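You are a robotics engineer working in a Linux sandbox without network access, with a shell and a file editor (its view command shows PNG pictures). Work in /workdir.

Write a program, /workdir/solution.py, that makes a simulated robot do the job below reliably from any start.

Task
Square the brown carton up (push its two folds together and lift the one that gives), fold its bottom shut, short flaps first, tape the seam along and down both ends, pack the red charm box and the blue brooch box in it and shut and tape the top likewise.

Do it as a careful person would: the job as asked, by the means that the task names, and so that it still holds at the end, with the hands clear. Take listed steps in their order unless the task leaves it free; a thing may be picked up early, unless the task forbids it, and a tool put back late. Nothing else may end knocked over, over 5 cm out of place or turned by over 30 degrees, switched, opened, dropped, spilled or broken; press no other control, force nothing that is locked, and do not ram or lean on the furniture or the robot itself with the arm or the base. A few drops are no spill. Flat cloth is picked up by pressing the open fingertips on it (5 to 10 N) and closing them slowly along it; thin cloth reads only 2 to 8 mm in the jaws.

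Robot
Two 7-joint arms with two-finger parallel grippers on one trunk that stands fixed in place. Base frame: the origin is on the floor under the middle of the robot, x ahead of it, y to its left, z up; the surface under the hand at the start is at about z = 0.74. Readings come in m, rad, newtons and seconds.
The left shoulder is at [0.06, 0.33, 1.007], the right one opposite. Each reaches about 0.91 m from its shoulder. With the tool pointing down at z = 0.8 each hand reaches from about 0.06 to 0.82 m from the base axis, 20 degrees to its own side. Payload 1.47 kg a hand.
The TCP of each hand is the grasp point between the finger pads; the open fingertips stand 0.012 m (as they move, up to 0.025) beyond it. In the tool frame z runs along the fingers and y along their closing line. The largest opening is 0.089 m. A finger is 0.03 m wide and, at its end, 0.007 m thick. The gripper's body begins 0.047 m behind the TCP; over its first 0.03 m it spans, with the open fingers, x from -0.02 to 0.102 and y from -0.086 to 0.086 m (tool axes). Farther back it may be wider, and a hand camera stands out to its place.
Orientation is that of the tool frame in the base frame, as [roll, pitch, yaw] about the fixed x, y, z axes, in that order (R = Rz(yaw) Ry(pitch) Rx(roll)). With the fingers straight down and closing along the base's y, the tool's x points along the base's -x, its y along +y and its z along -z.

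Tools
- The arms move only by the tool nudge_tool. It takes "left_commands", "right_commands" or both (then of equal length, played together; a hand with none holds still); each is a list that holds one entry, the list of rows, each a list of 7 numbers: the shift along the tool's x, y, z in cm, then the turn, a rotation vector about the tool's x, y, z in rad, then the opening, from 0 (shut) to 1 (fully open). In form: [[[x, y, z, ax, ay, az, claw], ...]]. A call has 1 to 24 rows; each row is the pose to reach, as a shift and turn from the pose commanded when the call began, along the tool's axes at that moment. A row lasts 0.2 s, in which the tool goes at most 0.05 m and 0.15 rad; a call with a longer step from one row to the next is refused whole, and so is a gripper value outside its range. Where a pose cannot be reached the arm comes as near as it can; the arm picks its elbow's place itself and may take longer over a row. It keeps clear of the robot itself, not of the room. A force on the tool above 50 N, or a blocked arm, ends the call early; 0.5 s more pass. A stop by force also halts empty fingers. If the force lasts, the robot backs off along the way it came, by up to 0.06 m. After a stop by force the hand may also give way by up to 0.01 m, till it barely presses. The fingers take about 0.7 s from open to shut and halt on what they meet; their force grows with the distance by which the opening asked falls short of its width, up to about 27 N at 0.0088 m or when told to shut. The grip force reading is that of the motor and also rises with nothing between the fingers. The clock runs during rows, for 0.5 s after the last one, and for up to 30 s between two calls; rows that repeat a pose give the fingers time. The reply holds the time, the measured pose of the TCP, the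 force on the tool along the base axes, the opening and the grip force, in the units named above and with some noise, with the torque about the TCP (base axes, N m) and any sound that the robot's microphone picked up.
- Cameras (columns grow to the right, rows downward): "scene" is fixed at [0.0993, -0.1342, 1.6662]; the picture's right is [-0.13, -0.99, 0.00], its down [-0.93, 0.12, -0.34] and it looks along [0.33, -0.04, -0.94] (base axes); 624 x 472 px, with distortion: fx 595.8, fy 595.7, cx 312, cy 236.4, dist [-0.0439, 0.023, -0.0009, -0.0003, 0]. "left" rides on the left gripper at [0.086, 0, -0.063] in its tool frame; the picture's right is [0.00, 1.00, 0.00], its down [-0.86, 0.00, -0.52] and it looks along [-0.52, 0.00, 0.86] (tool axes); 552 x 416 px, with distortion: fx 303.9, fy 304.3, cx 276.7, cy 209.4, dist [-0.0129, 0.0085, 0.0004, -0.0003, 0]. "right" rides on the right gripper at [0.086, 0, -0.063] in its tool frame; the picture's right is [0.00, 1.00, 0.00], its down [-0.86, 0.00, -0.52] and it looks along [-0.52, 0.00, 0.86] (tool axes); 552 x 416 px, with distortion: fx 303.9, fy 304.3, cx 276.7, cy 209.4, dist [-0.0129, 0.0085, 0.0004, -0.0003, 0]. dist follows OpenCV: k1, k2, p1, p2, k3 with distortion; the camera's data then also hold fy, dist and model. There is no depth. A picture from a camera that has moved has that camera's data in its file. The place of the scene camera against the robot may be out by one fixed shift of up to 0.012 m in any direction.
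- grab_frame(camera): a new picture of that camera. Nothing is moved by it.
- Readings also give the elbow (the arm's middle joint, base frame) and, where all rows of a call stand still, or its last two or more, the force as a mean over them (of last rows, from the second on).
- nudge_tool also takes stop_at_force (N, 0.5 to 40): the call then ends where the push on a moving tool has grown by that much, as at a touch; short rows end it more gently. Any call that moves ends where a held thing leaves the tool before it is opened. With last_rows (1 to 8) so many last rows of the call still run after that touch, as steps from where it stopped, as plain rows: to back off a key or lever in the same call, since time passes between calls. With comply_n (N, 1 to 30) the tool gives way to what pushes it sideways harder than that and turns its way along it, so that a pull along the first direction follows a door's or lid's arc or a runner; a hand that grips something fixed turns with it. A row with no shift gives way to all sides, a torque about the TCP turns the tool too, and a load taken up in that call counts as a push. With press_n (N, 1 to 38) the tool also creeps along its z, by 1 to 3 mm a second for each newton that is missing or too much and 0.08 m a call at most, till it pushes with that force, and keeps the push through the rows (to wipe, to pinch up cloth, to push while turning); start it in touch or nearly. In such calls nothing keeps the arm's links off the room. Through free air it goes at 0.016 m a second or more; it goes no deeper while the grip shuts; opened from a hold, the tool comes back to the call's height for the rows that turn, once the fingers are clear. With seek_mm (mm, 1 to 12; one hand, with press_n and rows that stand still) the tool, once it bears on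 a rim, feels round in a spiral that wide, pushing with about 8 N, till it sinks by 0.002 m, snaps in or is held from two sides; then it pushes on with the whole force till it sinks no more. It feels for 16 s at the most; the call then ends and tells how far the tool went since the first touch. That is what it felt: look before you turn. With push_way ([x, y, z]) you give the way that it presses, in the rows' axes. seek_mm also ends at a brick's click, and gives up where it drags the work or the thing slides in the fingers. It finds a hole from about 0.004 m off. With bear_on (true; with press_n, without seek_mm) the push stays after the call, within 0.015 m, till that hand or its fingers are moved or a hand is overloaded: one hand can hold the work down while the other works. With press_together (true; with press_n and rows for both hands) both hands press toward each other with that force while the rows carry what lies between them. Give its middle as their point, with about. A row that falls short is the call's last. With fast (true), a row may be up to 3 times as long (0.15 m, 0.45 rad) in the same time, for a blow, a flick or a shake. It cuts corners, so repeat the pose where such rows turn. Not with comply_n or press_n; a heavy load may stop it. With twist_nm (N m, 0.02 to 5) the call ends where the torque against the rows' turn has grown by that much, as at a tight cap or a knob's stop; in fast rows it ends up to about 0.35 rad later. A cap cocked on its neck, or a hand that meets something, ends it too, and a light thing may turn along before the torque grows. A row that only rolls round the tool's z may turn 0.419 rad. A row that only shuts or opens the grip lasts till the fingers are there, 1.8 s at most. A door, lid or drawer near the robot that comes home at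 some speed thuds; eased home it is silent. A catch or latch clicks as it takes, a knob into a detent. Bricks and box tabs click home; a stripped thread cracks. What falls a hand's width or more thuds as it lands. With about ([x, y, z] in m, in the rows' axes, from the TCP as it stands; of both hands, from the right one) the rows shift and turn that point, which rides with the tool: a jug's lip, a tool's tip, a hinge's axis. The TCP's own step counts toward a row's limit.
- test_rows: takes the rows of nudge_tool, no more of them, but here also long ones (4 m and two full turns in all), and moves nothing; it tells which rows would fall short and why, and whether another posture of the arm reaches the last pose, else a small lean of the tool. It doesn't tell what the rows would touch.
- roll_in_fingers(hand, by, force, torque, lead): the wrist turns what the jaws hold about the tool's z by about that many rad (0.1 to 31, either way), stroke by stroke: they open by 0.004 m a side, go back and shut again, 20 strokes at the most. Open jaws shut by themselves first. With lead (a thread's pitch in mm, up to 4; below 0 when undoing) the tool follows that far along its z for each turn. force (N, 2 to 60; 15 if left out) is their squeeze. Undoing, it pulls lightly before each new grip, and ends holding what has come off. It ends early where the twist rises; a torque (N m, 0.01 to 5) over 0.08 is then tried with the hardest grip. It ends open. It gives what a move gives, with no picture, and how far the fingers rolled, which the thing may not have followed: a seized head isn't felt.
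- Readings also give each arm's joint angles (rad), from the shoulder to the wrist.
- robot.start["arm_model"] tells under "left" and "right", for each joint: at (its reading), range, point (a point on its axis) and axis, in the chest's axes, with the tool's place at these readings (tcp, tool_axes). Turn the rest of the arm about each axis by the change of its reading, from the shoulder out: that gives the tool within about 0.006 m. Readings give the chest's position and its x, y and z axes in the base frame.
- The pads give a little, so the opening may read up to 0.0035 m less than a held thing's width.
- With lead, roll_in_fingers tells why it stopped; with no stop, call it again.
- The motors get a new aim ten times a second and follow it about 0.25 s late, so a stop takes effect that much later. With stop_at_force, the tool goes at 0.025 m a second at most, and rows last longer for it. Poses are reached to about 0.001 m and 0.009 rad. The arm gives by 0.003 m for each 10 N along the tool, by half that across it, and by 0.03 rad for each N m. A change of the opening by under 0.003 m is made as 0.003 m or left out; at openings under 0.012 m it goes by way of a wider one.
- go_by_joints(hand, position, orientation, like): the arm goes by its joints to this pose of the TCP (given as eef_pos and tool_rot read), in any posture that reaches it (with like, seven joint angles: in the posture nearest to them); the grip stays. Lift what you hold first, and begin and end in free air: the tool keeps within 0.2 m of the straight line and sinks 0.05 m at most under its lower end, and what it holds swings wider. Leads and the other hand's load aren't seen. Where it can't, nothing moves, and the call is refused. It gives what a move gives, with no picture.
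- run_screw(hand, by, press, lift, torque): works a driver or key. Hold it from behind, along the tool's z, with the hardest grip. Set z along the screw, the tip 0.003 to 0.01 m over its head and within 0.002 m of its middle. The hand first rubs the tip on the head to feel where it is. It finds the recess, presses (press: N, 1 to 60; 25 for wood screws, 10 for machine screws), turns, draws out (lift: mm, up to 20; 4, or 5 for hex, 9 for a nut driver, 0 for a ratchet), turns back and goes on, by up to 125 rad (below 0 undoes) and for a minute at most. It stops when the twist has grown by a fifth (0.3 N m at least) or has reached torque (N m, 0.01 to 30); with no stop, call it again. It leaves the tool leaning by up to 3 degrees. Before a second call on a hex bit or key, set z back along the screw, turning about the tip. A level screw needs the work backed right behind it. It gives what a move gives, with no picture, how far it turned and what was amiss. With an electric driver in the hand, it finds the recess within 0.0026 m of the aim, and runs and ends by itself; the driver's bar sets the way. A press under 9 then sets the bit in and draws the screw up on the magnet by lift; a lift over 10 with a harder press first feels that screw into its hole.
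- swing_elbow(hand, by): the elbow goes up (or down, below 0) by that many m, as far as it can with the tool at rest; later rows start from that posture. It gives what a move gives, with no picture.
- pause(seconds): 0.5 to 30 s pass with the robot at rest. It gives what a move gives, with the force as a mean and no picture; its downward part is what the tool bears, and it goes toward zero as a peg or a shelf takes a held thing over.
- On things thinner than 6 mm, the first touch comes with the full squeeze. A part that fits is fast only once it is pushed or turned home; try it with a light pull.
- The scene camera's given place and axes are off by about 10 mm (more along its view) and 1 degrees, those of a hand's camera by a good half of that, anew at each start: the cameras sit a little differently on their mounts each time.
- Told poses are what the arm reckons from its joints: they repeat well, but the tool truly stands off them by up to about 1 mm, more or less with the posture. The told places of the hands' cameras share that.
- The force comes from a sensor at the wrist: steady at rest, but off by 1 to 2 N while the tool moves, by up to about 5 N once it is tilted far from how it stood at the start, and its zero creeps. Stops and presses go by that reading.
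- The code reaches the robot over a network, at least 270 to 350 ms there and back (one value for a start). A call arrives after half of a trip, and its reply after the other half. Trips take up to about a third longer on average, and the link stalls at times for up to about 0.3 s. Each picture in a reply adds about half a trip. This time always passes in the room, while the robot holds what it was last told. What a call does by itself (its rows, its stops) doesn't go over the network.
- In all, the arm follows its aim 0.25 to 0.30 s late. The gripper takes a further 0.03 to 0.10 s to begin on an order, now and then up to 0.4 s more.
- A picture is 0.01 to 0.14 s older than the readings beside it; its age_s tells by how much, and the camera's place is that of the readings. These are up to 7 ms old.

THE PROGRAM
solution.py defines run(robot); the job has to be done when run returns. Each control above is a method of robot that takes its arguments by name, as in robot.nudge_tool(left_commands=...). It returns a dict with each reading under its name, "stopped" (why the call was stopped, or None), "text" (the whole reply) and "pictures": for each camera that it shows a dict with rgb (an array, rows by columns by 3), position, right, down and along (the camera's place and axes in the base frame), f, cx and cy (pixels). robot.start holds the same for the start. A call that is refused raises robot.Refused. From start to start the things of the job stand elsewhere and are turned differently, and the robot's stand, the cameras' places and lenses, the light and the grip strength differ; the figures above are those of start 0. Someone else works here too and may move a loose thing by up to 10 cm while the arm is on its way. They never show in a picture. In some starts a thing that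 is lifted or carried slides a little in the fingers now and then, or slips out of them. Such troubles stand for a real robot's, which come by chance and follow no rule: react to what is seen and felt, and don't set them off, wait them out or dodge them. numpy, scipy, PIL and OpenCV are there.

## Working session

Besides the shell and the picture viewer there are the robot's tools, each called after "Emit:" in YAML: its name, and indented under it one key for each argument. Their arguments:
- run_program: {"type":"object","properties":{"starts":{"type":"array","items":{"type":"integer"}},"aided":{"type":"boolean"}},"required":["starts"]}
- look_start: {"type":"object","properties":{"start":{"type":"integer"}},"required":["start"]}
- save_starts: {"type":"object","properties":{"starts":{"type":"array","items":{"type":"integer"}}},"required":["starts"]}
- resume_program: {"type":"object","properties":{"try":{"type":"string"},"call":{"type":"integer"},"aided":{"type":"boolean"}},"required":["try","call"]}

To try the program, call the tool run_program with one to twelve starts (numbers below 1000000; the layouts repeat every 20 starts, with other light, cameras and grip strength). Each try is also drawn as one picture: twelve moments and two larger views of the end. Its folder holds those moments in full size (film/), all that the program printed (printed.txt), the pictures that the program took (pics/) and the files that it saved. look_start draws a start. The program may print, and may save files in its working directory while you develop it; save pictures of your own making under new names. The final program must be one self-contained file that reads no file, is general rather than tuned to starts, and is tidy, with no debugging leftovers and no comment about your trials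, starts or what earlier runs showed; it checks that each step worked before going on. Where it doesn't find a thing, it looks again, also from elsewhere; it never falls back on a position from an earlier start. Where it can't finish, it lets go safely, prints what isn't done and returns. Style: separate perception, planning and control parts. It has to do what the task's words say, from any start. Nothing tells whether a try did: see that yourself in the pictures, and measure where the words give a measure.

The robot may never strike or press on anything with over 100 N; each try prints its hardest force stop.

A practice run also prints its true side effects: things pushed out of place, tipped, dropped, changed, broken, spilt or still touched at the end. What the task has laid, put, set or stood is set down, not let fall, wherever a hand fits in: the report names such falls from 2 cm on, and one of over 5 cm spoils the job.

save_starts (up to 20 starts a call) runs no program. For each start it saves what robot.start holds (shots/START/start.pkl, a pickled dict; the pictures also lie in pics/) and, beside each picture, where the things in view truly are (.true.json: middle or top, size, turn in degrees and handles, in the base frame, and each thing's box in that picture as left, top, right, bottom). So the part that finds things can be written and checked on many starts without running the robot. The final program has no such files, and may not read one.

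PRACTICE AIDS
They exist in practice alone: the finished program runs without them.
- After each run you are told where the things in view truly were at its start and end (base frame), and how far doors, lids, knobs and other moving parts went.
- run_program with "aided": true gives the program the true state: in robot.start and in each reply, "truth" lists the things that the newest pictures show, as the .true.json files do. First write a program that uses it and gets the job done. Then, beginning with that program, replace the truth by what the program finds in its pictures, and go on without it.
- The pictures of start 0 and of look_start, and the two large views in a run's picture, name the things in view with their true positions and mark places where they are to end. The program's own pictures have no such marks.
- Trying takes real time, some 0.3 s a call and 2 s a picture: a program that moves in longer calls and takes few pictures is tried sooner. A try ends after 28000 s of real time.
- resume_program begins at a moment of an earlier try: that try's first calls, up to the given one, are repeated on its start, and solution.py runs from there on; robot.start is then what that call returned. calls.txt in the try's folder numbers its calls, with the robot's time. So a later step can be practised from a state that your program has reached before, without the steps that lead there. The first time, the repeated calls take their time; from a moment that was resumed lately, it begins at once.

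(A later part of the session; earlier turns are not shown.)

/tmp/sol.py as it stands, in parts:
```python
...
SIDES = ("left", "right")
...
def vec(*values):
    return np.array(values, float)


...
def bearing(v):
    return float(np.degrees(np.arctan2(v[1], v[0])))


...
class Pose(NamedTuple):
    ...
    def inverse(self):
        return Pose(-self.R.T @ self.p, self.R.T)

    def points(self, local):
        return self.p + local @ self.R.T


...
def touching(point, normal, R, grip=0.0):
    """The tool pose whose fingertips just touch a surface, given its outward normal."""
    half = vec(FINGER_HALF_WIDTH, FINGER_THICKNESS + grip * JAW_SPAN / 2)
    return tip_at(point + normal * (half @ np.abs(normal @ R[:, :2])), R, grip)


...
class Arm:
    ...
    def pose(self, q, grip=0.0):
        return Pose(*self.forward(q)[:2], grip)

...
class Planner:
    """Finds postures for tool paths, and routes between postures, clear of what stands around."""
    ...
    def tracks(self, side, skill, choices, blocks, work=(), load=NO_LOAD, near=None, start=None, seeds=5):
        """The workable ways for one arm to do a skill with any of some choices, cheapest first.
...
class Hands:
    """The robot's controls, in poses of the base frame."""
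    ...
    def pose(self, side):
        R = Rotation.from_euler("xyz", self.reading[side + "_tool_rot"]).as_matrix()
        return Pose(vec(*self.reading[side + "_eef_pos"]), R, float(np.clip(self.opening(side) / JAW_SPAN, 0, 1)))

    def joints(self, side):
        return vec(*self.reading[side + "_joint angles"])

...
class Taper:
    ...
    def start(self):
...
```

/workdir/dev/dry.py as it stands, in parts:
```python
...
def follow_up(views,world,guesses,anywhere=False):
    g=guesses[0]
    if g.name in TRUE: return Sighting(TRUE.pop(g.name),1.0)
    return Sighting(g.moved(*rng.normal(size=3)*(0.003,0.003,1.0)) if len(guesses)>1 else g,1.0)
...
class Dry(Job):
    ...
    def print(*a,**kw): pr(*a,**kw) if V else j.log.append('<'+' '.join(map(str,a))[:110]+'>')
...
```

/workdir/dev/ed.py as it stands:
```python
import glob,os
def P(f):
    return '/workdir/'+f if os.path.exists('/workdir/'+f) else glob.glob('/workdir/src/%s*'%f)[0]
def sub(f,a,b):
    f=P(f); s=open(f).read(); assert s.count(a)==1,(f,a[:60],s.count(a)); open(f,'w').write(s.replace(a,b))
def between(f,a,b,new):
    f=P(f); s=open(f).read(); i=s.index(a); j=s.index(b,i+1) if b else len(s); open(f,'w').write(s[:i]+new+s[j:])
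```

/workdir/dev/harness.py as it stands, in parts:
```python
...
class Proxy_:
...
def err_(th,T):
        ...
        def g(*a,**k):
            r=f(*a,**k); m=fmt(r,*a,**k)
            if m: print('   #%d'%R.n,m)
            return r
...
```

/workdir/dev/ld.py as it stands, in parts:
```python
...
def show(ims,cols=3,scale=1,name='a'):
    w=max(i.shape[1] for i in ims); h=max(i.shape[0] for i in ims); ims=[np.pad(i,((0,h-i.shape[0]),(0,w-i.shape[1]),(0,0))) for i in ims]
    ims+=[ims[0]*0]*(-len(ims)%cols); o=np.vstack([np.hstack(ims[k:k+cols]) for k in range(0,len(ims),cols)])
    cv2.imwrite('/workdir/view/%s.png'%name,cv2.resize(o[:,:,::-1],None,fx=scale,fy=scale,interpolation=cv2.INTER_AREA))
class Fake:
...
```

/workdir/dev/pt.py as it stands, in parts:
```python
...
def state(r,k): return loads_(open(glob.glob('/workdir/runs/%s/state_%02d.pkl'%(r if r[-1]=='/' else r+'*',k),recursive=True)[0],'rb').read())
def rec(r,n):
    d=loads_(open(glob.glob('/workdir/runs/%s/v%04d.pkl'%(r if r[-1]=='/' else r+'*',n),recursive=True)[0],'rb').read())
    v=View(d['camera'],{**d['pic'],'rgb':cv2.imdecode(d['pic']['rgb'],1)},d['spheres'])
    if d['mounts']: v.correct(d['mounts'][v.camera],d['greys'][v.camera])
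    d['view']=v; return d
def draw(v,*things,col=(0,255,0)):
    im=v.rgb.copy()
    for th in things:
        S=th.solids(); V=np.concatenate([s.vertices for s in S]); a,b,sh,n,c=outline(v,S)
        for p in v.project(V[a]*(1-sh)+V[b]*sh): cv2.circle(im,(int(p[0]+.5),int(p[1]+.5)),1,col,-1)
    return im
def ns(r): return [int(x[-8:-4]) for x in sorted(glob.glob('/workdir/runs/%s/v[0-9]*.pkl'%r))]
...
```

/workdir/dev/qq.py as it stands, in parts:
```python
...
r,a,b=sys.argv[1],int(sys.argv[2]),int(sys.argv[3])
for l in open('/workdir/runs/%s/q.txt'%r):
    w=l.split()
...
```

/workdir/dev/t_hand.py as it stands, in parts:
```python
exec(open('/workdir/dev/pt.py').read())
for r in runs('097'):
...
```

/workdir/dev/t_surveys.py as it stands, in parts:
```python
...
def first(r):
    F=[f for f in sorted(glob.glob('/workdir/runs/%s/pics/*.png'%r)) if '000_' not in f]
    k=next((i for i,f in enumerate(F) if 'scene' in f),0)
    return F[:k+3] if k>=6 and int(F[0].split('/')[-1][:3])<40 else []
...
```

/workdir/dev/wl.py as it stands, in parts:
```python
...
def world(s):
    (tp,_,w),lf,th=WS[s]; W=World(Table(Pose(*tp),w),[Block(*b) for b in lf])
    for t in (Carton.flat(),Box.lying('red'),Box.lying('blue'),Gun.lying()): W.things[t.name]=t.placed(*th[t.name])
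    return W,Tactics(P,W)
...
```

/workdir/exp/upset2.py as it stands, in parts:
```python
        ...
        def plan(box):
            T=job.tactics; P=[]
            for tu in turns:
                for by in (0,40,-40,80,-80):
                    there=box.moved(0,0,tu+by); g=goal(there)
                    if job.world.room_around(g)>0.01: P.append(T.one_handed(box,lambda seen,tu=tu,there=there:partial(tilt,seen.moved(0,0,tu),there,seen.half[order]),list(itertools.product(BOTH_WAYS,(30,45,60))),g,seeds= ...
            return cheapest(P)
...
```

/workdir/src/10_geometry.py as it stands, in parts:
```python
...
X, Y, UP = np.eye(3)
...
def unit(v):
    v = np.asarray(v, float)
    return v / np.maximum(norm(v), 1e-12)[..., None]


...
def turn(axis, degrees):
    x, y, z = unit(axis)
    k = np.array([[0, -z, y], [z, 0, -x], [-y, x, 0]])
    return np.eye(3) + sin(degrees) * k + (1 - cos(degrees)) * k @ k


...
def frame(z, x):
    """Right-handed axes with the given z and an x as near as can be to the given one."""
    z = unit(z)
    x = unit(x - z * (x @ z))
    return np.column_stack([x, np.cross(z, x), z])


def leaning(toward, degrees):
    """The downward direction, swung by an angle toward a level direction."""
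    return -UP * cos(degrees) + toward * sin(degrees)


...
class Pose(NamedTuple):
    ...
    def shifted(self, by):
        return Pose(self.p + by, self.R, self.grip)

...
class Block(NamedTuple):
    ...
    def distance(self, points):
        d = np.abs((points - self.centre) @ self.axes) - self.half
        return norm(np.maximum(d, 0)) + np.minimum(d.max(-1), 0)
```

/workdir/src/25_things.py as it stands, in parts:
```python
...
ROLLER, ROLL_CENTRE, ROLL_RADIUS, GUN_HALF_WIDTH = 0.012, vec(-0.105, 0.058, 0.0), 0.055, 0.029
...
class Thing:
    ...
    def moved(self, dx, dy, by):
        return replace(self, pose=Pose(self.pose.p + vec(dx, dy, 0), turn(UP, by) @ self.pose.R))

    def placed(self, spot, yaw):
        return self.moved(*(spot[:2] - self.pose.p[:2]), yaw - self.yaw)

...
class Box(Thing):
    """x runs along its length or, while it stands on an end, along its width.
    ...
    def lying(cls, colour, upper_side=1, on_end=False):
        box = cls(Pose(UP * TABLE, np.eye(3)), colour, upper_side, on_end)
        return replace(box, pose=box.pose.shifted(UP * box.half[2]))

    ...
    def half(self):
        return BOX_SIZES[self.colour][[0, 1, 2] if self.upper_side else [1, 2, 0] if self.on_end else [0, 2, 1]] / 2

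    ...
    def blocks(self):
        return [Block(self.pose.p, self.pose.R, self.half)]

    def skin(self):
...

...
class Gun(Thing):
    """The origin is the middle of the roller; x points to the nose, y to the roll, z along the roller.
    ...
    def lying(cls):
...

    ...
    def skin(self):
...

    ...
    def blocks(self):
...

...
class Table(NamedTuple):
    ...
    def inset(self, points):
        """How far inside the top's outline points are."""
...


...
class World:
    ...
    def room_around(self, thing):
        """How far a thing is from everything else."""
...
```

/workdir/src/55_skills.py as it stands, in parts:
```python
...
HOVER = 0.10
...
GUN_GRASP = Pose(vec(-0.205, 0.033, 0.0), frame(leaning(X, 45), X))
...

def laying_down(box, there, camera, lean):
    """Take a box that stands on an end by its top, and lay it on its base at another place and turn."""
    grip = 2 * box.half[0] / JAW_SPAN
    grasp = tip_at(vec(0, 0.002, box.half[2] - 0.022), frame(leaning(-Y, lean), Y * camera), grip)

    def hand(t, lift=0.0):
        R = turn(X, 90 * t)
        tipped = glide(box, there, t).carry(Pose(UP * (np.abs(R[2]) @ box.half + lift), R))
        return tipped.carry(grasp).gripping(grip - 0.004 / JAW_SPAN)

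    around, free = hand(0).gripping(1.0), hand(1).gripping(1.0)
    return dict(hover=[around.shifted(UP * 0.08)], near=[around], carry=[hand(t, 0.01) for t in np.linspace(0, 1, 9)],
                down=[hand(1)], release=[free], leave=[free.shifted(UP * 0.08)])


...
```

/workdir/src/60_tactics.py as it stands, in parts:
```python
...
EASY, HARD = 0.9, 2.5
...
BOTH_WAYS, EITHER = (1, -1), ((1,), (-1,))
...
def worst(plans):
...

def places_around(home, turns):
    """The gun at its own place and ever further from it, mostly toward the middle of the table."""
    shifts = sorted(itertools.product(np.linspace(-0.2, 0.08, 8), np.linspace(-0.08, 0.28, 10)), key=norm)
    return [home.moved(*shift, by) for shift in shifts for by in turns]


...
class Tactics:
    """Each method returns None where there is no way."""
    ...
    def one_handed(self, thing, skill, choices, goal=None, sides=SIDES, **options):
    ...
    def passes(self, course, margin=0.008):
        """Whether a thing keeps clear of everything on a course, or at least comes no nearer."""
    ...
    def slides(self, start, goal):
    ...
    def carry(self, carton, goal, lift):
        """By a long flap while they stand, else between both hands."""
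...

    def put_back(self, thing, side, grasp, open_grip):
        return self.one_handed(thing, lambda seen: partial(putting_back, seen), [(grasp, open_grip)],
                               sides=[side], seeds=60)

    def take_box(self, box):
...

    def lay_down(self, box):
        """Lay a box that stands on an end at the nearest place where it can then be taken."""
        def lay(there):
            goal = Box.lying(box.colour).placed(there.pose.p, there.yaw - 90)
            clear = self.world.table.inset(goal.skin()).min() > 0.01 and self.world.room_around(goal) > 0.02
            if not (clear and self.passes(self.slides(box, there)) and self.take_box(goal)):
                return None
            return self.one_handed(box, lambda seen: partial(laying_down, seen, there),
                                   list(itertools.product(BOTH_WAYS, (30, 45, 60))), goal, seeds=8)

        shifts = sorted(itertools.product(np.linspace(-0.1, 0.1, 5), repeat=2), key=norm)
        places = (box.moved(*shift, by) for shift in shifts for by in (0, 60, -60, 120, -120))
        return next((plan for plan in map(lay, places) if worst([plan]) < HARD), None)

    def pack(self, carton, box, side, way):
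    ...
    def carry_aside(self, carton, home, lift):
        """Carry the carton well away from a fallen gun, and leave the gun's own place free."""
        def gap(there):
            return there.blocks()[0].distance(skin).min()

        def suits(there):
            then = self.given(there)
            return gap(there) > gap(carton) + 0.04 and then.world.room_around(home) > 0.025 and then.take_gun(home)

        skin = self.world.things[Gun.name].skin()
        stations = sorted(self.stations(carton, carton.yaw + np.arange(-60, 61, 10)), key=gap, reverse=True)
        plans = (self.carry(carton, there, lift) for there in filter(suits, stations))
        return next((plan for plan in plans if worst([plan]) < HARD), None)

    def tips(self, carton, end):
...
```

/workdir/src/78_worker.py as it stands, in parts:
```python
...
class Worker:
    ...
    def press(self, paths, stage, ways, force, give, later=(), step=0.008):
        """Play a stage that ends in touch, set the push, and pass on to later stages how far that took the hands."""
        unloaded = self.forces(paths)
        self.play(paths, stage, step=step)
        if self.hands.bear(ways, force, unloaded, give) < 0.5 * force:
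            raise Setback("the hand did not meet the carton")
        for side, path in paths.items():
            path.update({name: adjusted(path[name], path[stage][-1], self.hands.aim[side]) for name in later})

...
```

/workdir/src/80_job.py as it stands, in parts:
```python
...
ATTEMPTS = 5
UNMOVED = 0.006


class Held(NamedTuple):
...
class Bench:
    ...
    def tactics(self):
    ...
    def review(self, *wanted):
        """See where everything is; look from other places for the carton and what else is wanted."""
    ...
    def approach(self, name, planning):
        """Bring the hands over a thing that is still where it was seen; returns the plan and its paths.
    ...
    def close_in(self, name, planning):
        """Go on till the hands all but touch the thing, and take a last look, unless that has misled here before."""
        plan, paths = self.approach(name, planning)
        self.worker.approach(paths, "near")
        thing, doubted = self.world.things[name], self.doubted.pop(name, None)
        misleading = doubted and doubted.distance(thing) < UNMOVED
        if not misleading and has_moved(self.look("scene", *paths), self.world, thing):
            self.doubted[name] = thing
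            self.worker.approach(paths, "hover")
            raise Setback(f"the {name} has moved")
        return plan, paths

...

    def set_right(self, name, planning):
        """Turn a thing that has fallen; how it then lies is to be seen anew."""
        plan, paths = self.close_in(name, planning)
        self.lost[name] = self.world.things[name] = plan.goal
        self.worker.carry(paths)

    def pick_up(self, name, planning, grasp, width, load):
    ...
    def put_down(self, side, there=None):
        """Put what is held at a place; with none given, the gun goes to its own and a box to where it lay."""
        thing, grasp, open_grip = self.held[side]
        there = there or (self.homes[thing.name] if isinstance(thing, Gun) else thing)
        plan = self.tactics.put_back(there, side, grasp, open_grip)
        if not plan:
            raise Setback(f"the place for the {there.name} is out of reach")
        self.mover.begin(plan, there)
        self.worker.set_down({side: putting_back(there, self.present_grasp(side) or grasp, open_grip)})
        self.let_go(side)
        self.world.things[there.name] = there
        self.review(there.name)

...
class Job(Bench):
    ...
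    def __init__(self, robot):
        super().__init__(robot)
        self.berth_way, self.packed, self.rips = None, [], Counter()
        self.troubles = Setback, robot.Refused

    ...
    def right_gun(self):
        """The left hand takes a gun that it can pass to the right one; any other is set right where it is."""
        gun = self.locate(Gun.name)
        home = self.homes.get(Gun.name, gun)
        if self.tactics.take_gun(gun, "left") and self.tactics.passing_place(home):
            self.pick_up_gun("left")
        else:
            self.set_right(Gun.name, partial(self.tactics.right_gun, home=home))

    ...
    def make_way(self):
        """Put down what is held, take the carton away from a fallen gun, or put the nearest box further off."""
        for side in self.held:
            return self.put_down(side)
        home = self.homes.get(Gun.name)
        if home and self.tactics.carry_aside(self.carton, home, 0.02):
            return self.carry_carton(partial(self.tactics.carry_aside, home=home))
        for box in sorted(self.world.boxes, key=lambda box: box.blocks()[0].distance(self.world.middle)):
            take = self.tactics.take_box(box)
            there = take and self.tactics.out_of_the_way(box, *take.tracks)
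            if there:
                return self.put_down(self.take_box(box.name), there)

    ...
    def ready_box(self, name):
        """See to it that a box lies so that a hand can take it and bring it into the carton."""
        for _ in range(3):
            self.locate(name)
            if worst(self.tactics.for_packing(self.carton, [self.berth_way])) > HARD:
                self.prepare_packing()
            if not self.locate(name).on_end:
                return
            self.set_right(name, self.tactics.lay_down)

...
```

```bash
cd /workdir && cat src/70_hands.py src/75_mover.py; grep -v "see [0-9]" runs/102_start210/log.txt | grep -v " bear \|saved\|red box\|blue box" | cut -c1-150 | sed -n '/^\[5\]/,$p' | head -50
```

```text
# ======================================================================================
# Control
# ======================================================================================

ROW_SHIFT, ROW_TURN, CALL_ROWS = 0.045, 0.14, 24
STRIDE, LOADED_STRIDE = 0.9, 0.45


class Hands:
    """The robot's controls, in poses of the base frame."""

    def __init__(self, robot):
        self.robot = robot
        self.reading = dict(robot.start)
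        chest = Pose(vec(*self.reading["chest position"]),
                     Rotation.from_matrix(np.array(self.reading["chest axes"]).T).as_matrix())
        self.arms = {side: Arm(self.reading["arm_model"][side], chest) for side in SIDES}
        self.aim = {side: self.pose(side) for side in SIDES}
        self.load = {side: NO_LOAD for side in SIDES}
        self.heard = ""

    def pose(self, side):
        R = Rotation.from_euler("xyz", self.reading[side + "_tool_rot"]).as_matrix()
        return Pose(vec(*self.reading[side + "_eef_pos"]), R, float(np.clip(self.opening(side) / JAW_SPAN, 0, 1)))

    def joints(self, side):
        return vec(*self.reading[side + "_joint angles"])

    def force(self, side):
        return vec(*self.reading[side + "_wrist_force"])

    def opening(self, side):
        return self.reading[side + "_opening"]

    def spheres(self, side):
        return np.r_[hand_spheres(self.pose(side).grip), self.load[side]]

    def hull(self, side):
        return self.arms[side].hull(self.joints(side), self.spheres(side))

    def note(self, reply):
        self.reading.update(reply)
        self.heard += " ".join(line for line in reply["text"].split("\n") if line.startswith("heard"))
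        return reply["stopped"]

    def rest(self, seconds=0.5):
        self.note(self.robot.pause(seconds=seconds))

    def picture(self, camera):
        reply = self.robot.grab_frame(camera=camera)
        self.note(reply)
        return self.view(camera, reply["pictures"][camera])

    def view(self, camera, picture):
        hulls = [self.arms[side].hull(self.joints(side), hand_spheres(self.pose(side).grip)) for side in SIDES]
        return View(camera, picture, np.concatenate([np.c_[centres, radii] for centres, radii in hulls]))

    def hop(self, side, goal, stride, retry=True):
        """Go straight by the joints to a posture; where that is refused, in shorter strides or by the tool."""
        start = self.joints(side)
        count = int(np.ceil(np.abs(goal - start).max() / stride + 1e-9))
        for t in np.arange(1, count + 1) / count:
            q = start + (goal - start) * t
            pose = self.arms[side].pose(q, self.aim[side].grip)
            try:
                stop = self.note(self.robot.go_by_joints(
                    hand=side, position=pose.p.tolist(), like=q.tolist(),
                    orientation=Rotation.from_matrix(pose.R).as_euler("xyz").tolist()))
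            except self.robot.Refused:
                stop = self.hop(side, q, stride / 4, False) if retry else self.move(side, pose, step=0.02)
            self.aim[side] = self.pose(side).gripping(pose.grip) if stop else pose
            if stop:
                return stop
        return None

    def follow(self, paths, step=ROW_SHIFT, patience=3, **options):
        """Lead the hands together through their lists of poses; returns why they stopped, if they did.

        Card that springs off a pad is reported as a held thing lost; hands with no load go on after that.
        """
        rows, last = {side: [] for side in paths}, dict(self.aim)
        for goals in zip(*paths.values()):
            goals = dict(zip(paths, goals))
            count = max(max(norm(goal.p - last[side].p) / step,
                            norm(to_rotvec(last[side].R.T @ goal.R)) / ROW_TURN) for side, goal in goals.items())
            count = int(np.ceil(count + 1e-9))
            for side, goal in goals.items():
                rows[side] += [last[side].toward(goal, (k + 1) / count) for k in range(count)]
            last.update(goals)
        while rows[side]:
            part = {side: poses[:CALL_ROWS] for side, poses in rows.items()}
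            commands = {side + "_commands": [[self.row(side, pose) for pose in poses]] for side, poses in part.items()}
            stop = self.note(self.robot.nudge_tool(**commands, **options))
            for side, poses in part.items():
                self.aim[side] = self.pose(side).gripping(poses[-1].grip) if stop else poses[-1]
            if stop and "held thing" in stop and not any(len(self.load[side]) for side in paths) and patience:
                done = int(re.search(r"row (\d+)|$", stop)[1] or 1) - 1
                return self.follow({side: poses[done:] for side, poses in rows.items()}, step, patience - 1, **options)
            if stop or any(map(self.fell_short, paths)):
                return stop or "an arm fell short of its aim"
            rows = {side: poses[CALL_ROWS:] for side, poses in rows.items()}
        return None

    def fell_short(self, side):
        return norm(self.pose(side).p - self.aim[side].p) > 0.01 + 0.0012 * norm(self.force(side))

    def holds(self, side):
        """Whether something keeps the jaws from shutting as far as they were told to."""
        return self.opening(side) > self.aim[side].grip * JAW_SPAN + 0.0018

    def row(self, side, pose):
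        local = self.aim[side].inverse().carry(pose)
        shift, twist = local.p * 100, Rotation.from_matrix(local.R).as_rotvec()
        return [*shift.tolist(), *twist.tolist(), float(np.clip(pose.grip, 0, 1))]

    def move(self, side, *poses, **options):
        return self.follow({side: poses}, **options)

    def shift(self, side, by, **options):
        return self.move(side, self.aim[side].shifted(by), **options)

    def grip(self, side, grip):
        if abs(grip - self.aim[side].grip) > 0.01:
            self.aim[side] = self.aim[side].gripping(grip)
            self.move(side, self.aim[side])

    def bear(self, ways, force, unloaded, give):
        """Shift the hands, each along its way, till they push with a force; give is in metres a newton."""
        for tries_left in range(4, -1, -1):
            missing = force + np.mean([(self.force(side) - unloaded[side]) @ way for side, way in ways.items()])
            if abs(missing) < 0.15 * force or not tries_left:
                return force - missing
            by = np.clip(missing * give, -0.004, 0.004)
            self.follow({side: [self.aim[side].shifted(way * by)] for side, way in ways.items()})


class Mover:
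    """Brings the arms through free air to where their work begins."""

    def __init__(self, hands, planner):
        self.hands, self.planner = hands, planner
        self.blocks = lambda: UNSEEN_ROOM
        self.middle = vec(0.5, -0.1, TABLE)
        self.cares = {side: () for side in SIDES}
        self.standing_by = {}

    def routes(self, goals, order):
        hulls, routes = {side: self.hands.hull(side) for side in SIDES}, {}
        for side in order:
            (q, grip), load = goals[side], self.hands.load[side]
            hand = np.r_[hand_spheres(min(grip, self.hands.pose(side).grip)), load]
            routes[side] = self.planner.route(side, self.hands.joints(side), q, hand, self.blocks(),
                                              hulls[other(side)], self.cares[side])
            if routes[side] is None:
                return None
            hulls[side] = self.hands.arms[side].hull(q, np.r_[hand_spheres(grip), load])
        return routes

    def reach(self, goals):
        """Go to postures and openings, given by side; tells whether there was a way."""
        routes = next(filter(None, (self.routes(goals, order) for order in itertools.permutations(goals))), {})
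        for side, route in routes.items():
            grip = goals[side][1]
            self.hands.grip(side, min(grip, self.hands.aim[side].grip))
            for q in route:
                stop = self.hands.hop(side, q, LOADED_STRIDE if len(self.hands.load[side]) else STRIDE)
                if stop:
                    raise Setback(f"the {side} arm did not get through: {stop}")
            self.hands.grip(side, grip)
        return bool(routes)

    def point_camera(self, side, eye, target, rolls=range(-180, 180, 30)):
        """Bring a hand's camera to a viewpoint; tells whether there was a way."""
        load, needs = self.hands.load[side], self.cares[side][:1]
        grip = self.hands.aim[side].grip if len(load) else 1.0
        poses = [camera_pose(eye, target, roll, grip) for roll in rolls]
        choices = [(pose,) for pose in poses if all(need(pose.p, pose.R) > 0 for need in needs)]
        tracks = choices and self.planner.tracks(side, lambda pose: {"hover": [pose]}, choices, self.blocks(),
                                                 load=load, near=self.hands.joints(side), seeds=8)
        return any(self.reach({side: (track.q[0], grip)}) for track in tracks[:4])

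    def stands_by(self, side):
        return side in self.standing_by and norm(self.hands.joints(side) - self.standing_by[side]) < 0.05

    def retire(self, side, further=0.0):
        """Bring an arm out of the way, to where its camera overlooks the table."""
        out = self.hands.arms[side].mirror
        for y, z in ((0.42, 1.22), (0.46, 1.3), (0.36, 1.36)):
            if self.point_camera(side, vec(0.36, self.middle[1] + out * (y + further), z), self.middle + UP * 0.08):
                self.standing_by[side] = self.hands.joints(side)
                return

    def stand_by(self, *sides):
        """Each arm gets two tries, for the other may be in its way at first."""
        for side in 2 * (sides or SIDES):
            if not self.stands_by(side):
                self.retire(side)
        if not all(map(self.stands_by, sides or SIDES)):
            raise Setback("an arm found no way out")

    def give_way(self, side, track):
        """An arm that stands by goes further off if the other's work comes near it."""
        for further in (0.1, 0.2):
            if self.stands_by(side) and sphere_gap(track.centres, track.radii, *self.hands.hull(side)).min() < 0.04:
                self.retire(side, further)

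    def begin(self, plan, thing):
        """Bring the hands of a plan to their first poses."""
        paths = plan.paths(thing)
        for side, track in plan.tracks.items():
            if other(side) not in paths:
                self.give_way(other(side), track)
        goals = {side: (track.q[0], paths[side]["hover"][0].grip) for side, track in plan.tracks.items()}
        if not self.reach(goals):
            raise Setback("there is no way to where the work begins")


[5] take the tape gun #218 t=410 real 584 cpu 37
   #226 at tape gun cost 0.65 {'r': ()} err 0,2,0/1.0 
   #229 see tape gun s0.67 err 1,1,0/2.7 up [0. 0. 1.] at [ 0.708 -0.5  ] 9
[6] tape the bottom #231 t=435 real 606 cpu 38
   #250 held tape gun s0.53 d [ 3.  0. -8.] [-0.  1.  0.] err 1,4,-1/-19.9
   #296 nudge_tool  heard: snap
   #310 DROP tape gun leg 1 hop 5/10 at [ 0.631 -0.205  1.064]
   Could not tape the bottom yet: the right arm did not get through: TESTDROP held thing left
   #317 tape 1 ???
   #317 tape -1 yyy
   #317 tape 0 yyyyyyyyyy
   #317 tape 1 ???
   #317 tape -1 yyy
[7] put the tape gun back #317 t=589 real 894 cpu 39
   #325 held tape gun s0.67 d [  6.   0. -99.] [ 0.  18.8  0. ] err 0,3,-1/1.0
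   #327 nudge_tool stopped in row 5 (right hand): the held thing left the tool; the comma
Could not put the tape gun back yet: the hand lost what it held
   #337 see tape gun s0.95 err -1,2,0/1.0 up [0. 0. 1.] at [ 0.718 -0.495] 34
   #344 at tape gun cost 0.56 {'r': (1, 0, 0.022, 0)} err -1,2,0/1.0 
   #347 see tape gun s0.61 err -2,-1,0/1.6 up [0. 0. 1.] at [ 0.717 -0.496] 35
   #366 at tape gun cost 0.63 {'r': ()} err -0,2,0/1.0 
   #369 see tape gun s0.68 err 1,1,0/2.3 up [0. 0. 1.] at [ 0.747 -0.499] 9
   #373 held tape gun s0.53 d [ 2.  0. -5.] [ 0.   0.1 -0. ] err 2,2,-2/0.0
   #376 nudge_tool stopped in row 14 (right hand): the force on the tool changed by as mu
[8] turn its top up #386 t=711 real 1050 cpu 43
   #398 at carton cost 0.85 {'l': (-1, 45, 20), 'r': (1, 45, -20)} err -1,0,1/0.2 -> 538,-121,-90 sk88 
   #429 at carton cost 0.85 {'l': (-1, 55, 20), 'r': (1, 45, 20)} err -4,0,0/-1.3 -> 538,-106,180 sk88 0,0,0,0
[9] set it ready for packing #448 t=820 real 1183 cpu 51
   #453 at carton cost 0.22 {'r': (1, -1)} err -0,0,2/-0.4 -> 478,-108,-108 sk87 1,2,2,1
   #484 nudge_tool  heard: thud
   #504 nudge_tool  heard: thud
[12] fold the top's short flaps #513 t=934 real 1329 cpu 63
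   #521 at carton cost 0.46 {'l': (-1,), 'r': (1,)} err -0,1,2/0.1 
[13] fold the top's long flaps #536 t=974 real 1385 cpu 64
   #542 at carton cost 0.22 {'r': (-1, -1)} err 1,1,2/0.1 -> 496,-212,-157 sk88 70,70,2,1
   #564 at carton cost 0.55 {'l': (-1,), 'r': (1,)} err -2,2,2/-0.1 
[14] take the tape gun #582 t=1065 real 1514 cpu 73
   #590 at tape gun cost 0.64 {'r': ()} err -0,3,0/1.4 
   #593 see tape gun s0.67 err 1,2,0/3.0 up [0. 0. 1.] at [ 0.705 -0.499] 10
[15] tape the top #595 t=1089 real 1538 cpu 73
   #596 go_by_joints stopped (right hand): the held thing left the tool; the commanded pose heard: thud
Could not tape the top yet: the right arm did not get through: stopped (right hand): the held thing left the tool; the commanded pose is now the measu
   #605 see tape gun s0.93 err -1,3,0/0.7 up [0. 0. 1.] at [ 0.822 -0.395] 34
   #613 at tape gun cost 0.51 {'r': ()} err -1,2,0/0.5 
   #616 see tape gun s0.66 err 0,2,0/2.0 up [0. 0. 1.] at [ 0.823 -0.393] 35
   #628 nudge_tool  heard: thud
   #629 DROP tape gun leg 1 hop 9/9 at [ 0.679 -0.135  0.958]
   Could not tape the top yet: the right arm did not get through: TESTDROP held thing left
Could not tape the top yet: the carton has moved
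   #658 go_by_joints stopped (right hand): the held thing left the tool; the commanded pose heard: thud
```

```bash
cd /workdir && cat > dev/path.py <<'E'
# path.py run n0 n1 [side]: tool pose per call
exec(open('/workdir/dev/pt.py').read())
r,a,b=sys.argv[1],int(sys.argv[2]),int(sys.argv[3]); side=sys.argv[4] if len(sys.argv)>4 else 'right'
s=state(r+'/',1); arm=Hands(Fake({**start(0),**s['extra']})).arms[side]; tb=s['job']['world'].table
for l in open('/workdir/runs/%s/q.txt'%r):
    w=l.split()
    if a<=int(w[0])<=b and w[1]!='grab_frame':
        v=vec(*map(float,w[2:])).reshape(2,11)[SIDES.index(side)]; P=arm.pose(v[:7]); g=P.carry(GUN_GRASP.inverse())
        print(w[0],w[1][:5],P.p,'gun up',g.R[2].round(2),'yaw %.0f'%bearing(g.R[:,0]),'inset %.2f'%tb.inset(g.points(ROLL_CENTRE)),v[:7].round(1),'F',v[7:10].round(0),'o%.1f'%(v[10]*1000))
E
python3 dev/path.py 102_start174 722 736
```

```text
723 nudge [ 0.536 -0.423  0.854] gun up [0. 0. 1.] yaw 24 inset 0.10 [-0.2  0.1 -0.1  2.5  1.6  0.5 -2.2] F [-0.  0. -0.] o48.6
724 nudge [ 0.526 -0.427  0.769] gun up [0. 0. 1.] yaw 24 inset 0.10 [-0.3  0.3 -0.1  2.4  1.9  0.6 -2.6] F [-1. -1.  0.] o48.6
727 nudge [ 0.526 -0.427  0.769] gun up [0. 0. 1.] yaw 24 inset 0.10 [-0.3  0.3 -0.1  2.4  1.9  0.6 -2.6] F [ 1. -1.  0.] o22.0
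728 nudge [ 0.562 -0.411  0.86 ] gun up [ 0. -0.  1.] yaw 24 inset 0.11 [-0.2  0.1 -0.   2.4  1.6  0.5 -2.2] F [-0. -0. -5.] o22.0
729 go_by [ 0.549 -0.409  0.872] gun up [-0.13 -0.03  0.99] yaw 23 inset 0.11 [-0.2  0.  -0.   2.4  1.3  0.3 -1.8] F [-1. -0. -4.] o22.0
730 go_by [ 0.55  -0.406  0.897] gun up [-0.2  -0.11  0.97] yaw 20 inset 0.11 [-0.1 -0.   0.   2.5  1.   0.2 -1.4] F [-0. -0. -5.] o22.0
731 go_by [ 0.56  -0.392  0.935] gun up [-0.17 -0.21  0.96] yaw 16 inset 0.12 [-0.2 -0.1  0.1  2.5  0.7  0.1 -1.1] F [-0. -1. -5.] o22.0
732 go_by [ 0.571 -0.358  0.98 ] gun up [-0.06 -0.29  0.96] yaw 16 inset 0.15 [-0.1 -0.2  0.1  2.6  0.4 -0.  -0.8] F [-0. -1. -5.] o22.0
733 go_by [ 0.559 -0.401  0.941] gun up [-0.04 -0.31  0.95] yaw 10 inset 0.10 [ 0.1 -0.1 -0.1  2.6  0.4 -0.2 -0.7] F [-0. -0. -4.] o22.0
734 go_by [ 0.538 -0.407  0.908] gun up [-0.   -0.24  0.97] yaw 7 inset 0.09 [-0.2 -0.  -0.1  2.7 -0.3 -0.4 -0.2] F [-1. -0. -0.] o0.0
735 nudge [ 0.538 -0.427  0.911] gun up [-0.   -0.24  0.97] yaw 7 inset 0.07 [-0.2 -0.  -0.2  2.7 -0.5 -0.4 -0. ] F [-0. -0. -0.] o0.0
736 nudge [ 0.538 -0.428  0.929] gun up [-0.   -0.24  0.97] yaw 8 inset 0.07 [-0.2 -0.1 -0.2  2.7 -0.7 -0.3  0.1] F [-0. -0. -0.] o0.0
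```

```bash
cd /workdir && python3 dev/path.py 102_start167 404 412 | cut -c1-170;  python3 dev/path.py 102_start167 446 456| cut -c1-170; cat > /tmp/v.py <<'E'
exec(open('/workdir/dev/pt.py').read())
ims=[]
r='102_start167/'
for n in (341,358,416,460,518,552):
    N=[m for m in ns(r) if n is None or m<=n][-3:]
    D=[rec(r,m) for m in N]
    ims+=[d['view'].rgb for d in D if d['camera']=='scene']
show(ims,3,0.7)
E
python3 /tmp/v.py
```

```text
404 nudge [ 0.397 -0.389  0.85 ] gun up [-0.71 -0.    0.71] yaw 29 inset 0.10 [-0.2 -0.2 -0.   2.7 -0.   0.7 -0.7] F [ 0.  0. -0.] o53.6
405 nudge [ 0.397 -0.389  0.765] gun up [-0.71 -0.    0.7 ] yaw 29 inset 0.10 [-0.2  0.  -0.   2.7 -0.   0.4 -0.7] F [0. 0. 1.] o53.6
406 nudge [ 0.398 -0.389  0.766] gun up [-0.71 -0.    0.71] yaw 29 inset 0.10 [-0.2  0.  -0.   2.7 -0.   0.4 -0.7] F [1. 1. 2.] o22.1
407 nudge [ 0.457 -0.394  0.822] gun up [-0.38  0.85  0.37] yaw 48 inset 0.17 [-0.6  0.5  0.   2.   0.7  1.5 -1.1] F [ 0.  0. -4.] o22.1
408 nudge [ 0.461 -0.417  0.822] gun up [-0.19  0.96  0.2 ] yaw 52 inset 0.18 [-0.7  0.7  0.   1.8  0.7  1.7 -1.1] F [-0. -0. -1.] o22.1
409 nudge [ 0.461 -0.416  0.822] gun up [-0.2   0.96  0.2 ] yaw 52 inset 0.18 [-0.7  0.8  0.   1.8  0.7  1.7 -1.1] F [ 0. -1. -0.] o62.4
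410 nudge [ 0.461 -0.417  0.907] gun up [-0.71 -0.    0.71] yaw 8 inset 0.17 [-0.2 -0.1 -0.   2.4 -0.   0.9 -0.3] F [ 0. -0.  0.] o62.4
411 go_by [ 0.444 -0.458  1.049] gun up [-0.64  0.19  0.74] yaw -32 inset 0.07 [-0.2 -0.4 -0.2  2.2  0.1  1.2  0.3] F [0. 0. 0.] o62.4
412 go_by [ 0.377 -0.477  1.181] gun up [-0.77  0.41  0.49] yaw -57 inset 0.02 [-0.2 -0.6 -0.3  2.1  0.2  1.4  1. ] F [ 0. -0.  0.] o62.4
446 nudge [ 0.412 -0.419  0.85 ] gun up [-0.7  -0.    0.71] yaw 33 inset 0.11 [-0.2 -0.2 -0.   2.6 -0.   0.7 -0.8] F [0. 0. 0.] o52.7
447 nudge [ 0.412 -0.418  0.765] gun up [-0.71 -0.    0.71] yaw 33 inset 0.11 [-0.2  0.1 -0.   2.6  0.   0.4 -0.8] F [ 0. -0.  0.] o52.7
450 nudge [ 0.412 -0.419  0.766] gun up [-0.7  -0.    0.71] yaw 33 inset 0.11 [-0.2  0.1 -0.   2.6  0.   0.4 -0.8] F [ 1. -0.  1.] o22.1
451 nudge [ 0.458 -0.395  0.822] gun up [-0.38  0.85  0.37] yaw 48 inset 0.17 [-0.5  0.5 -0.   2.   0.7  1.5 -1.1] F [ 0. -1. -5.] o22.1
452 nudge [ 0.461 -0.417  0.823] gun up [-0.19  0.96  0.2 ] yaw 52 inset 0.18 [-0.7  0.7  0.   1.8  0.8  1.8 -1.1] F [ 0. -0. -1.] o22.1
453 nudge [ 0.46  -0.417  0.822] gun up [-0.2   0.96  0.19] yaw 52 inset 0.18 [-0.7  0.7  0.   1.8  0.7  1.8 -1.1] F [ 1. -0. -0.] o62.4
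454 nudge [ 0.461 -0.416  0.907] gun up [-0.71  0.    0.71] yaw 8 inset 0.17 [-0.2 -0.1 -0.   2.4 -0.   0.9 -0.3] F [ 0. -0. -0.] o62.4
455 go_by [ 0.444 -0.458  1.048] gun up [-0.64  0.2   0.74] yaw -32 inset 0.07 [-0.2 -0.4 -0.2  2.2  0.1  1.2  0.3] F [ 0. -0.  0.] o62.4
456 go_by [ 0.377 -0.477  1.181] gun up [-0.77  0.4   0.49] yaw -57 inset 0.02 [-0.2 -0.6 -0.3  2.1  0.2  1.4  1. ] F [ 1.  0. -0.] o62.4
```

View /workdir/view/a.png

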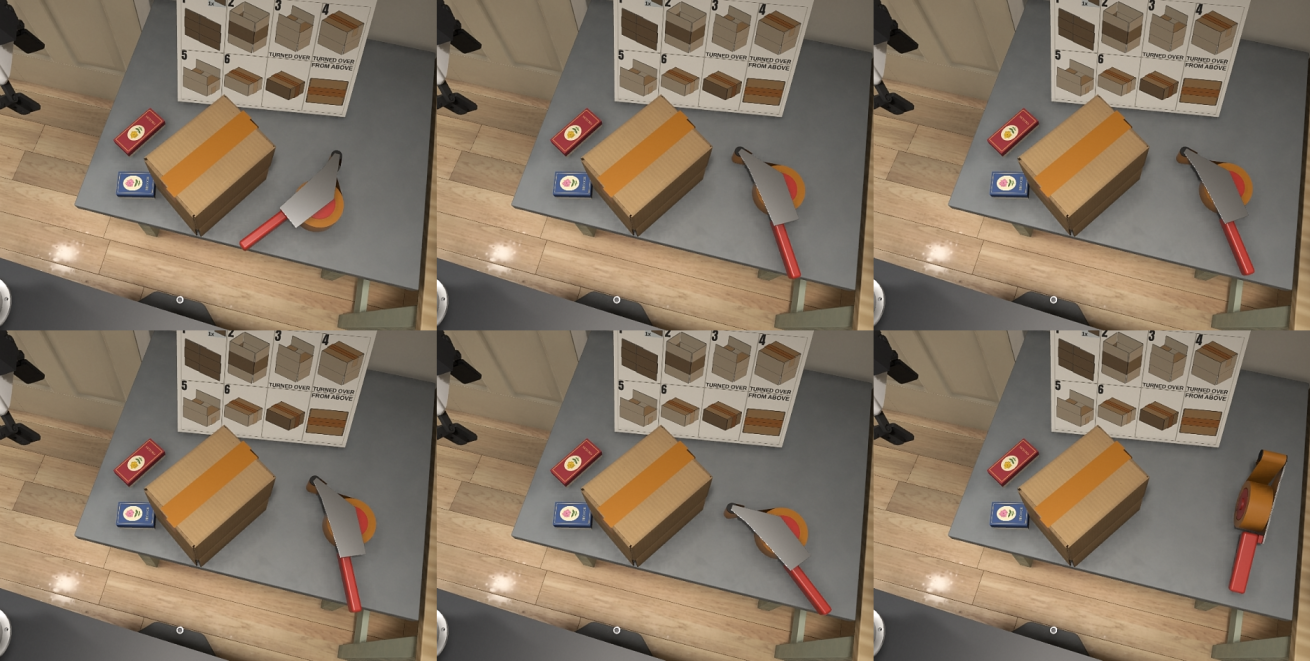

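```bash
cd /workdir && sed -n 1,40p src/10_geometry.py; grep -n "class Setback" -A8 src/*.py; python3 - <<'E'
exec(open('dev/ed.py').read())
sub('55_','''def laying_down(box''','''def box_sliding(box, there, lean, roll):
    """Press a fingertip on a box and slide it; the hand leans the way that it goes."""
    way = there.pose.p - box.pose.p
    touch = touching(box.pose.p + UP * box.half[2], UP, frame(leaning(-unit(way), lean), turn(UP, roll) @ way))
    return dict(hover=[touch.shifted(UP * HOVER)], near=[touch.shifted(UP * 0.007)], touch=[touch],
                slide=[touch.shifted(way * t) for t in (0.5, 1)], leave=[touch.shifted(way + UP * HOVER)])


def laying_down(box''')
sub('60_','''    def lay_down(self, box):
        """Lay a box that stands on an end at the nearest place where it can then be taken."""
        def lay(there):
            goal = Box.lying(box.colour).placed(there.pose.p, there.yaw - 90)
            clear = self.world.table.inset(goal.skin()).min() > 0.01 and self.world.room_around(goal) > 0.02
            if not (clear and self.passes(self.slides(box, there)) and self.take_box(goal)):
                return None
            return self.one_handed(box, lambda seen: partial(laying_down, seen, there),
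                                   list(itertools.product(BOTH_WAYS, (30, 45, 60))), goal, seeds=8)

        shifts = sorted(itertools.product(np.linspace(-0.1, 0.1, 5), repeat=2), key=norm)
        places = (box.moved(*shift, by) for shift in shifts for by in (0, 60, -60, 120, -120))
        return next((plan for plan in map(lay, places) if worst([plan]) < HARD), None)
''','''    def lies_open(self, box):
        """Whether a box is well on the table, clear of everything, and can be taken."""
        clear = self.world.table.inset(box.skin()).min() > 0.01 and self.world.room_around(box) > 0.02
        return clear and worst([self.take_box(box)]) < HARD

    def lay_down(self, box):
        """Lay a box that stands on an end at the nearest place where it can then be taken."""
        def lay(there):
            goal = Box.lying(box.colour).placed(there.pose.p, there.yaw - 90)
            if not (self.lies_open(goal) and self.passes(self.slides(box, there))):
                return None
            return self.one_handed(box, lambda seen: partial(laying_down, seen, there),
                                   list(itertools.product(BOTH_WAYS, (30, 45, 60))), goal, seeds=8)

        places = (box.moved(*shift, by) for shift in shifts_within(0.1, 5) for by in (0, 60, -60, 120, -120))
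        return first_fair(map(lay, places))

    def draw_out(self, box):
        """Slide a box that the jaws cannot get round to a place where they can, even if it lags behind a little."""
        def slide(shift):
            there, short = box.moved(*shift, 0), box.moved(*shift - 0.015 * unit(shift), 0)
            if not (self.lies_open(there) and self.take_box(short) and self.passes(self.slides(box, there))):
                return None
            return self.one_handed(box, lambda seen: partial(box_sliding, seen, there),
                                   list(itertools.product((0, 20), (0, 90, 180, -90))), there)

        return first_fair(map(slide, shifts_within(0.18, 13)[1:]))
''')
sub('60_','''def places_around(home''','''def first_fair(plans):
    return next((plan for plan in plans if worst([plan]) < HARD), None)


def shifts_within(reach, count):
    """A square grid of level shifts, the shortest first."""
    return sorted(map(np.array, itertools.product(np.linspace(-reach, reach, count), repeat=2)), key=norm)


def places_around(home''')
sub('60_','''        plans = (self.carry(carton, there, lift) for there in filter(suits, stations))
        return next((plan for plan in plans if worst([plan]) < HARD), None)
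''','''        return first_fair(self.carry(carton, there, lift) for there in filter(suits, stations))
''')
sub('60_','''    def put_back(self, thing, side, grasp, open_grip):
        return self.one_handed(thing, lambda seen: partial(putting_back, seen), [(grasp, open_grip)],
                               sides=[side], seeds=60)
''','''    def put_back(self, thing, side, grasp, open_grip, near=None):
        return self.one_handed(thing, lambda seen: partial(putting_back, seen), [(grasp, open_grip)],
                               sides=[side], near=near, seeds=60)
''')
sub('80_','''self.tactics.put_back(there, side, grasp, open_grip)''','''self.tactics.put_back(there, side, grasp, open_grip, near=self.hands.joints(side))''')
sub('80_','''        plan, paths = self.close_in(name, planning)
        self.lost[name] = self.world.things[name] = plan.goal
        self.worker.carry(paths)
''','''        plan, paths = self.approach(name, planning)
        self.worker.approach(paths, "near")
        self.lost[name] = self.world.things[name] = plan.goal
        action(paths)
''')
sub('80_','''    def set_right(self, name, planning):
        """Turn a thing that has fallen; how it then lies is to be seen anew."""''','''    def set_right(self, name, planning, action):
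        """Turn or shift a thing that lies badly; how it then lies is to be seen anew."""''')
sub('80_','''self.set_right(Gun.name, partial(self.tactics.right_gun, home=home))''','''self.set_right(Gun.name, partial(self.tactics.right_gun, home=home), self.worker.carry)''')
sub('80_','''self.set_right(name, self.tactics.lay_down)''','''self.set_right(name, self.tactics.lay_down, self.worker.carry)''')
sub('80_','''        """Put down what is held, take the carton away from a fallen gun, or put the nearest box further off."""''',
'''        """Do the first of these that applies.

        Put down what is held, take the carton away from a fallen gun, draw out a box that is hemmed in,
        or put the nearest box further off.
        """''')
sub('80_','''        for box in sorted(self.world.boxes, key=lambda box: box.blocks()[0].distance(self.world.middle)):
''','''        for box in self.world.boxes:
            if not (box.on_end or self.tactics.take_box(box)) and self.tactics.draw_out(box):
                self.set_right(box.name, self.tactics.draw_out, self.worker.drag)
                return self.review(box.name)
        for box in sorted(self.world.boxes, key=lambda box: box.blocks()[0].distance(self.world.middle)):
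''')
sub('78_','''"the hand did not meet the carton"''','''"the hand met nothing to press on"''')
sub('80_','''self.troubles = Setback, robot.Refused''','''self.troubles = Setback, robot.Refused, *NUMERICAL_ERRORS''')
sub('80_','''UNMOVED = 0.006
''','''UNMOVED = 0.006
NUMERICAL_ERRORS = ArithmeticError, ValueError, cv2.error
''')
E
awk 'length>120' src/*.py
```

```text
"""Square up a flat carton, close and tape its bottom, pack two boxes in it, close and tape its top.

Parts: geometry and models, perception, planning, control, and the job that ties them together.
Lengths are in metres, forces in newtons, joint angles in radians and all other angles in degrees.
"""
import itertools
import re
from collections import Counter
from contextlib import contextmanager, suppress
from copy import copy
from dataclasses import dataclass, field, replace
from functools import cache, partial
from typing import Callable, NamedTuple

import cv2
import numpy as np
from scipy.optimize import least_squares
from scipy.spatial import cKDTree
from scipy.spatial.transform import Rotation

# ======================================================================================
# Geometry
# ======================================================================================

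X, Y, UP = np.eye(3)
SIDES = ("left", "right")


class Setback(Exception):
    """A step could not be planned or did not work."""


class Cramped(Setback):
    """There is no room for the hands to do a step."""


def vec(*values):
    return np.array(values, float)


src/10_geometry.py:29:class Setback(Exception):
src/10_geometry.py-30-    """A step could not be planned or did not work."""
src/10_geometry.py-31-
src/10_geometry.py-32-
src/10_geometry.py-33-class Cramped(Setback):
src/10_geometry.py-34-    """There is no room for the hands to do a step."""
src/10_geometry.py-35-
src/10_geometry.py-36-
src/10_geometry.py-37-def vec(*values):
```

```bash
cd /workdir && cat > /tmp/t.py <<'E'
exec(open('/workdir/dev/pt.py').read())
def setup(r,k):
    s=state(r,k); return s['job'],Planner(Hands(Fake({**start(0),**s['extra']})).arms)
J,P=setup('102_start202/',23); W=J['world']; T=Tactics(P,W); b=W.things['red box']; t=time.time()
p=T.draw_out(b); print(p and (p.cost,p.goal.pose.p-b.pose.p,{s:t.choice for s,t in p.tracks.items()}),time.time()-t)
ims=[]
for r in ('102_start176/','102_start174/'):
    N=ns(r)[-3:]; D=[rec(r,m) for m in N]; W=D[0]['world']; TT={k:v for m in ns(r)[-30:] for k,v in rec(r,m)['T'].items()}
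    t=time.time(); s=follow_up([d['view'] for d in D],W,[Gun.lying().placed(vec(.65,-.45,0),0)],True)
    print(r,s.support,err_(s.thing,TT),s.thing.propped,s.thing.pose.R[2],time.time()-t); ims+=[draw(d['view'],s.thing) for d in D]
show(ims,3,0.8)
E
python3 /tmp/t.py; tail -22 runs/102_start176/log.txt | cut -c1-150 | head -12
```

```text
(np.float64(0.33623055527933254), array([-0.03,  0.03,  0.  ]), {'left': (20, 180)}) 0.07454562187194824
102_start176/ 0.5467980295566502 1,-1,-0/-0.1 False [0.115 0.993 0.   ] 5.491619110107422
102_start174/ 0.0 -93,39,-21/-3.0 False [ 0.  0. -1.] 4.223346471786499
     #688 bear r 5.4/5.8 in 2 by 3 o22.0 rip1
     #690 bear r 6.5/5.8 in 1 by 1 o22.0 rip2
     #691 bear r 5.9/5.8 in 0 by 0 o22.0 rip3
   #692 nudge_tool  heard: snap, rip, snap
   #709 DROP tape gun leg 1 hop 8/8 at [ 0.586 -0.435  0.86 ]
   Could not tape the top yet: the right arm did not get through: TESTDROP held thing left
   #709 saved 24
   #718 see 551,-32,-20 sk87 90,90,89,90 s0.98 err -2,-1,2/0.1 | sk88 B90,90,90,90 T90,90,90,90 @574,42
FAIL #718 reach)),
               key=lambda sighting: sighting.support, default=Sighting(thing, 0.0))
  File "solution.py", line 1100, in <genexpr>
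    return max((refine(views, guess) for guess in guesses + [thing] * bool(reach)),
```

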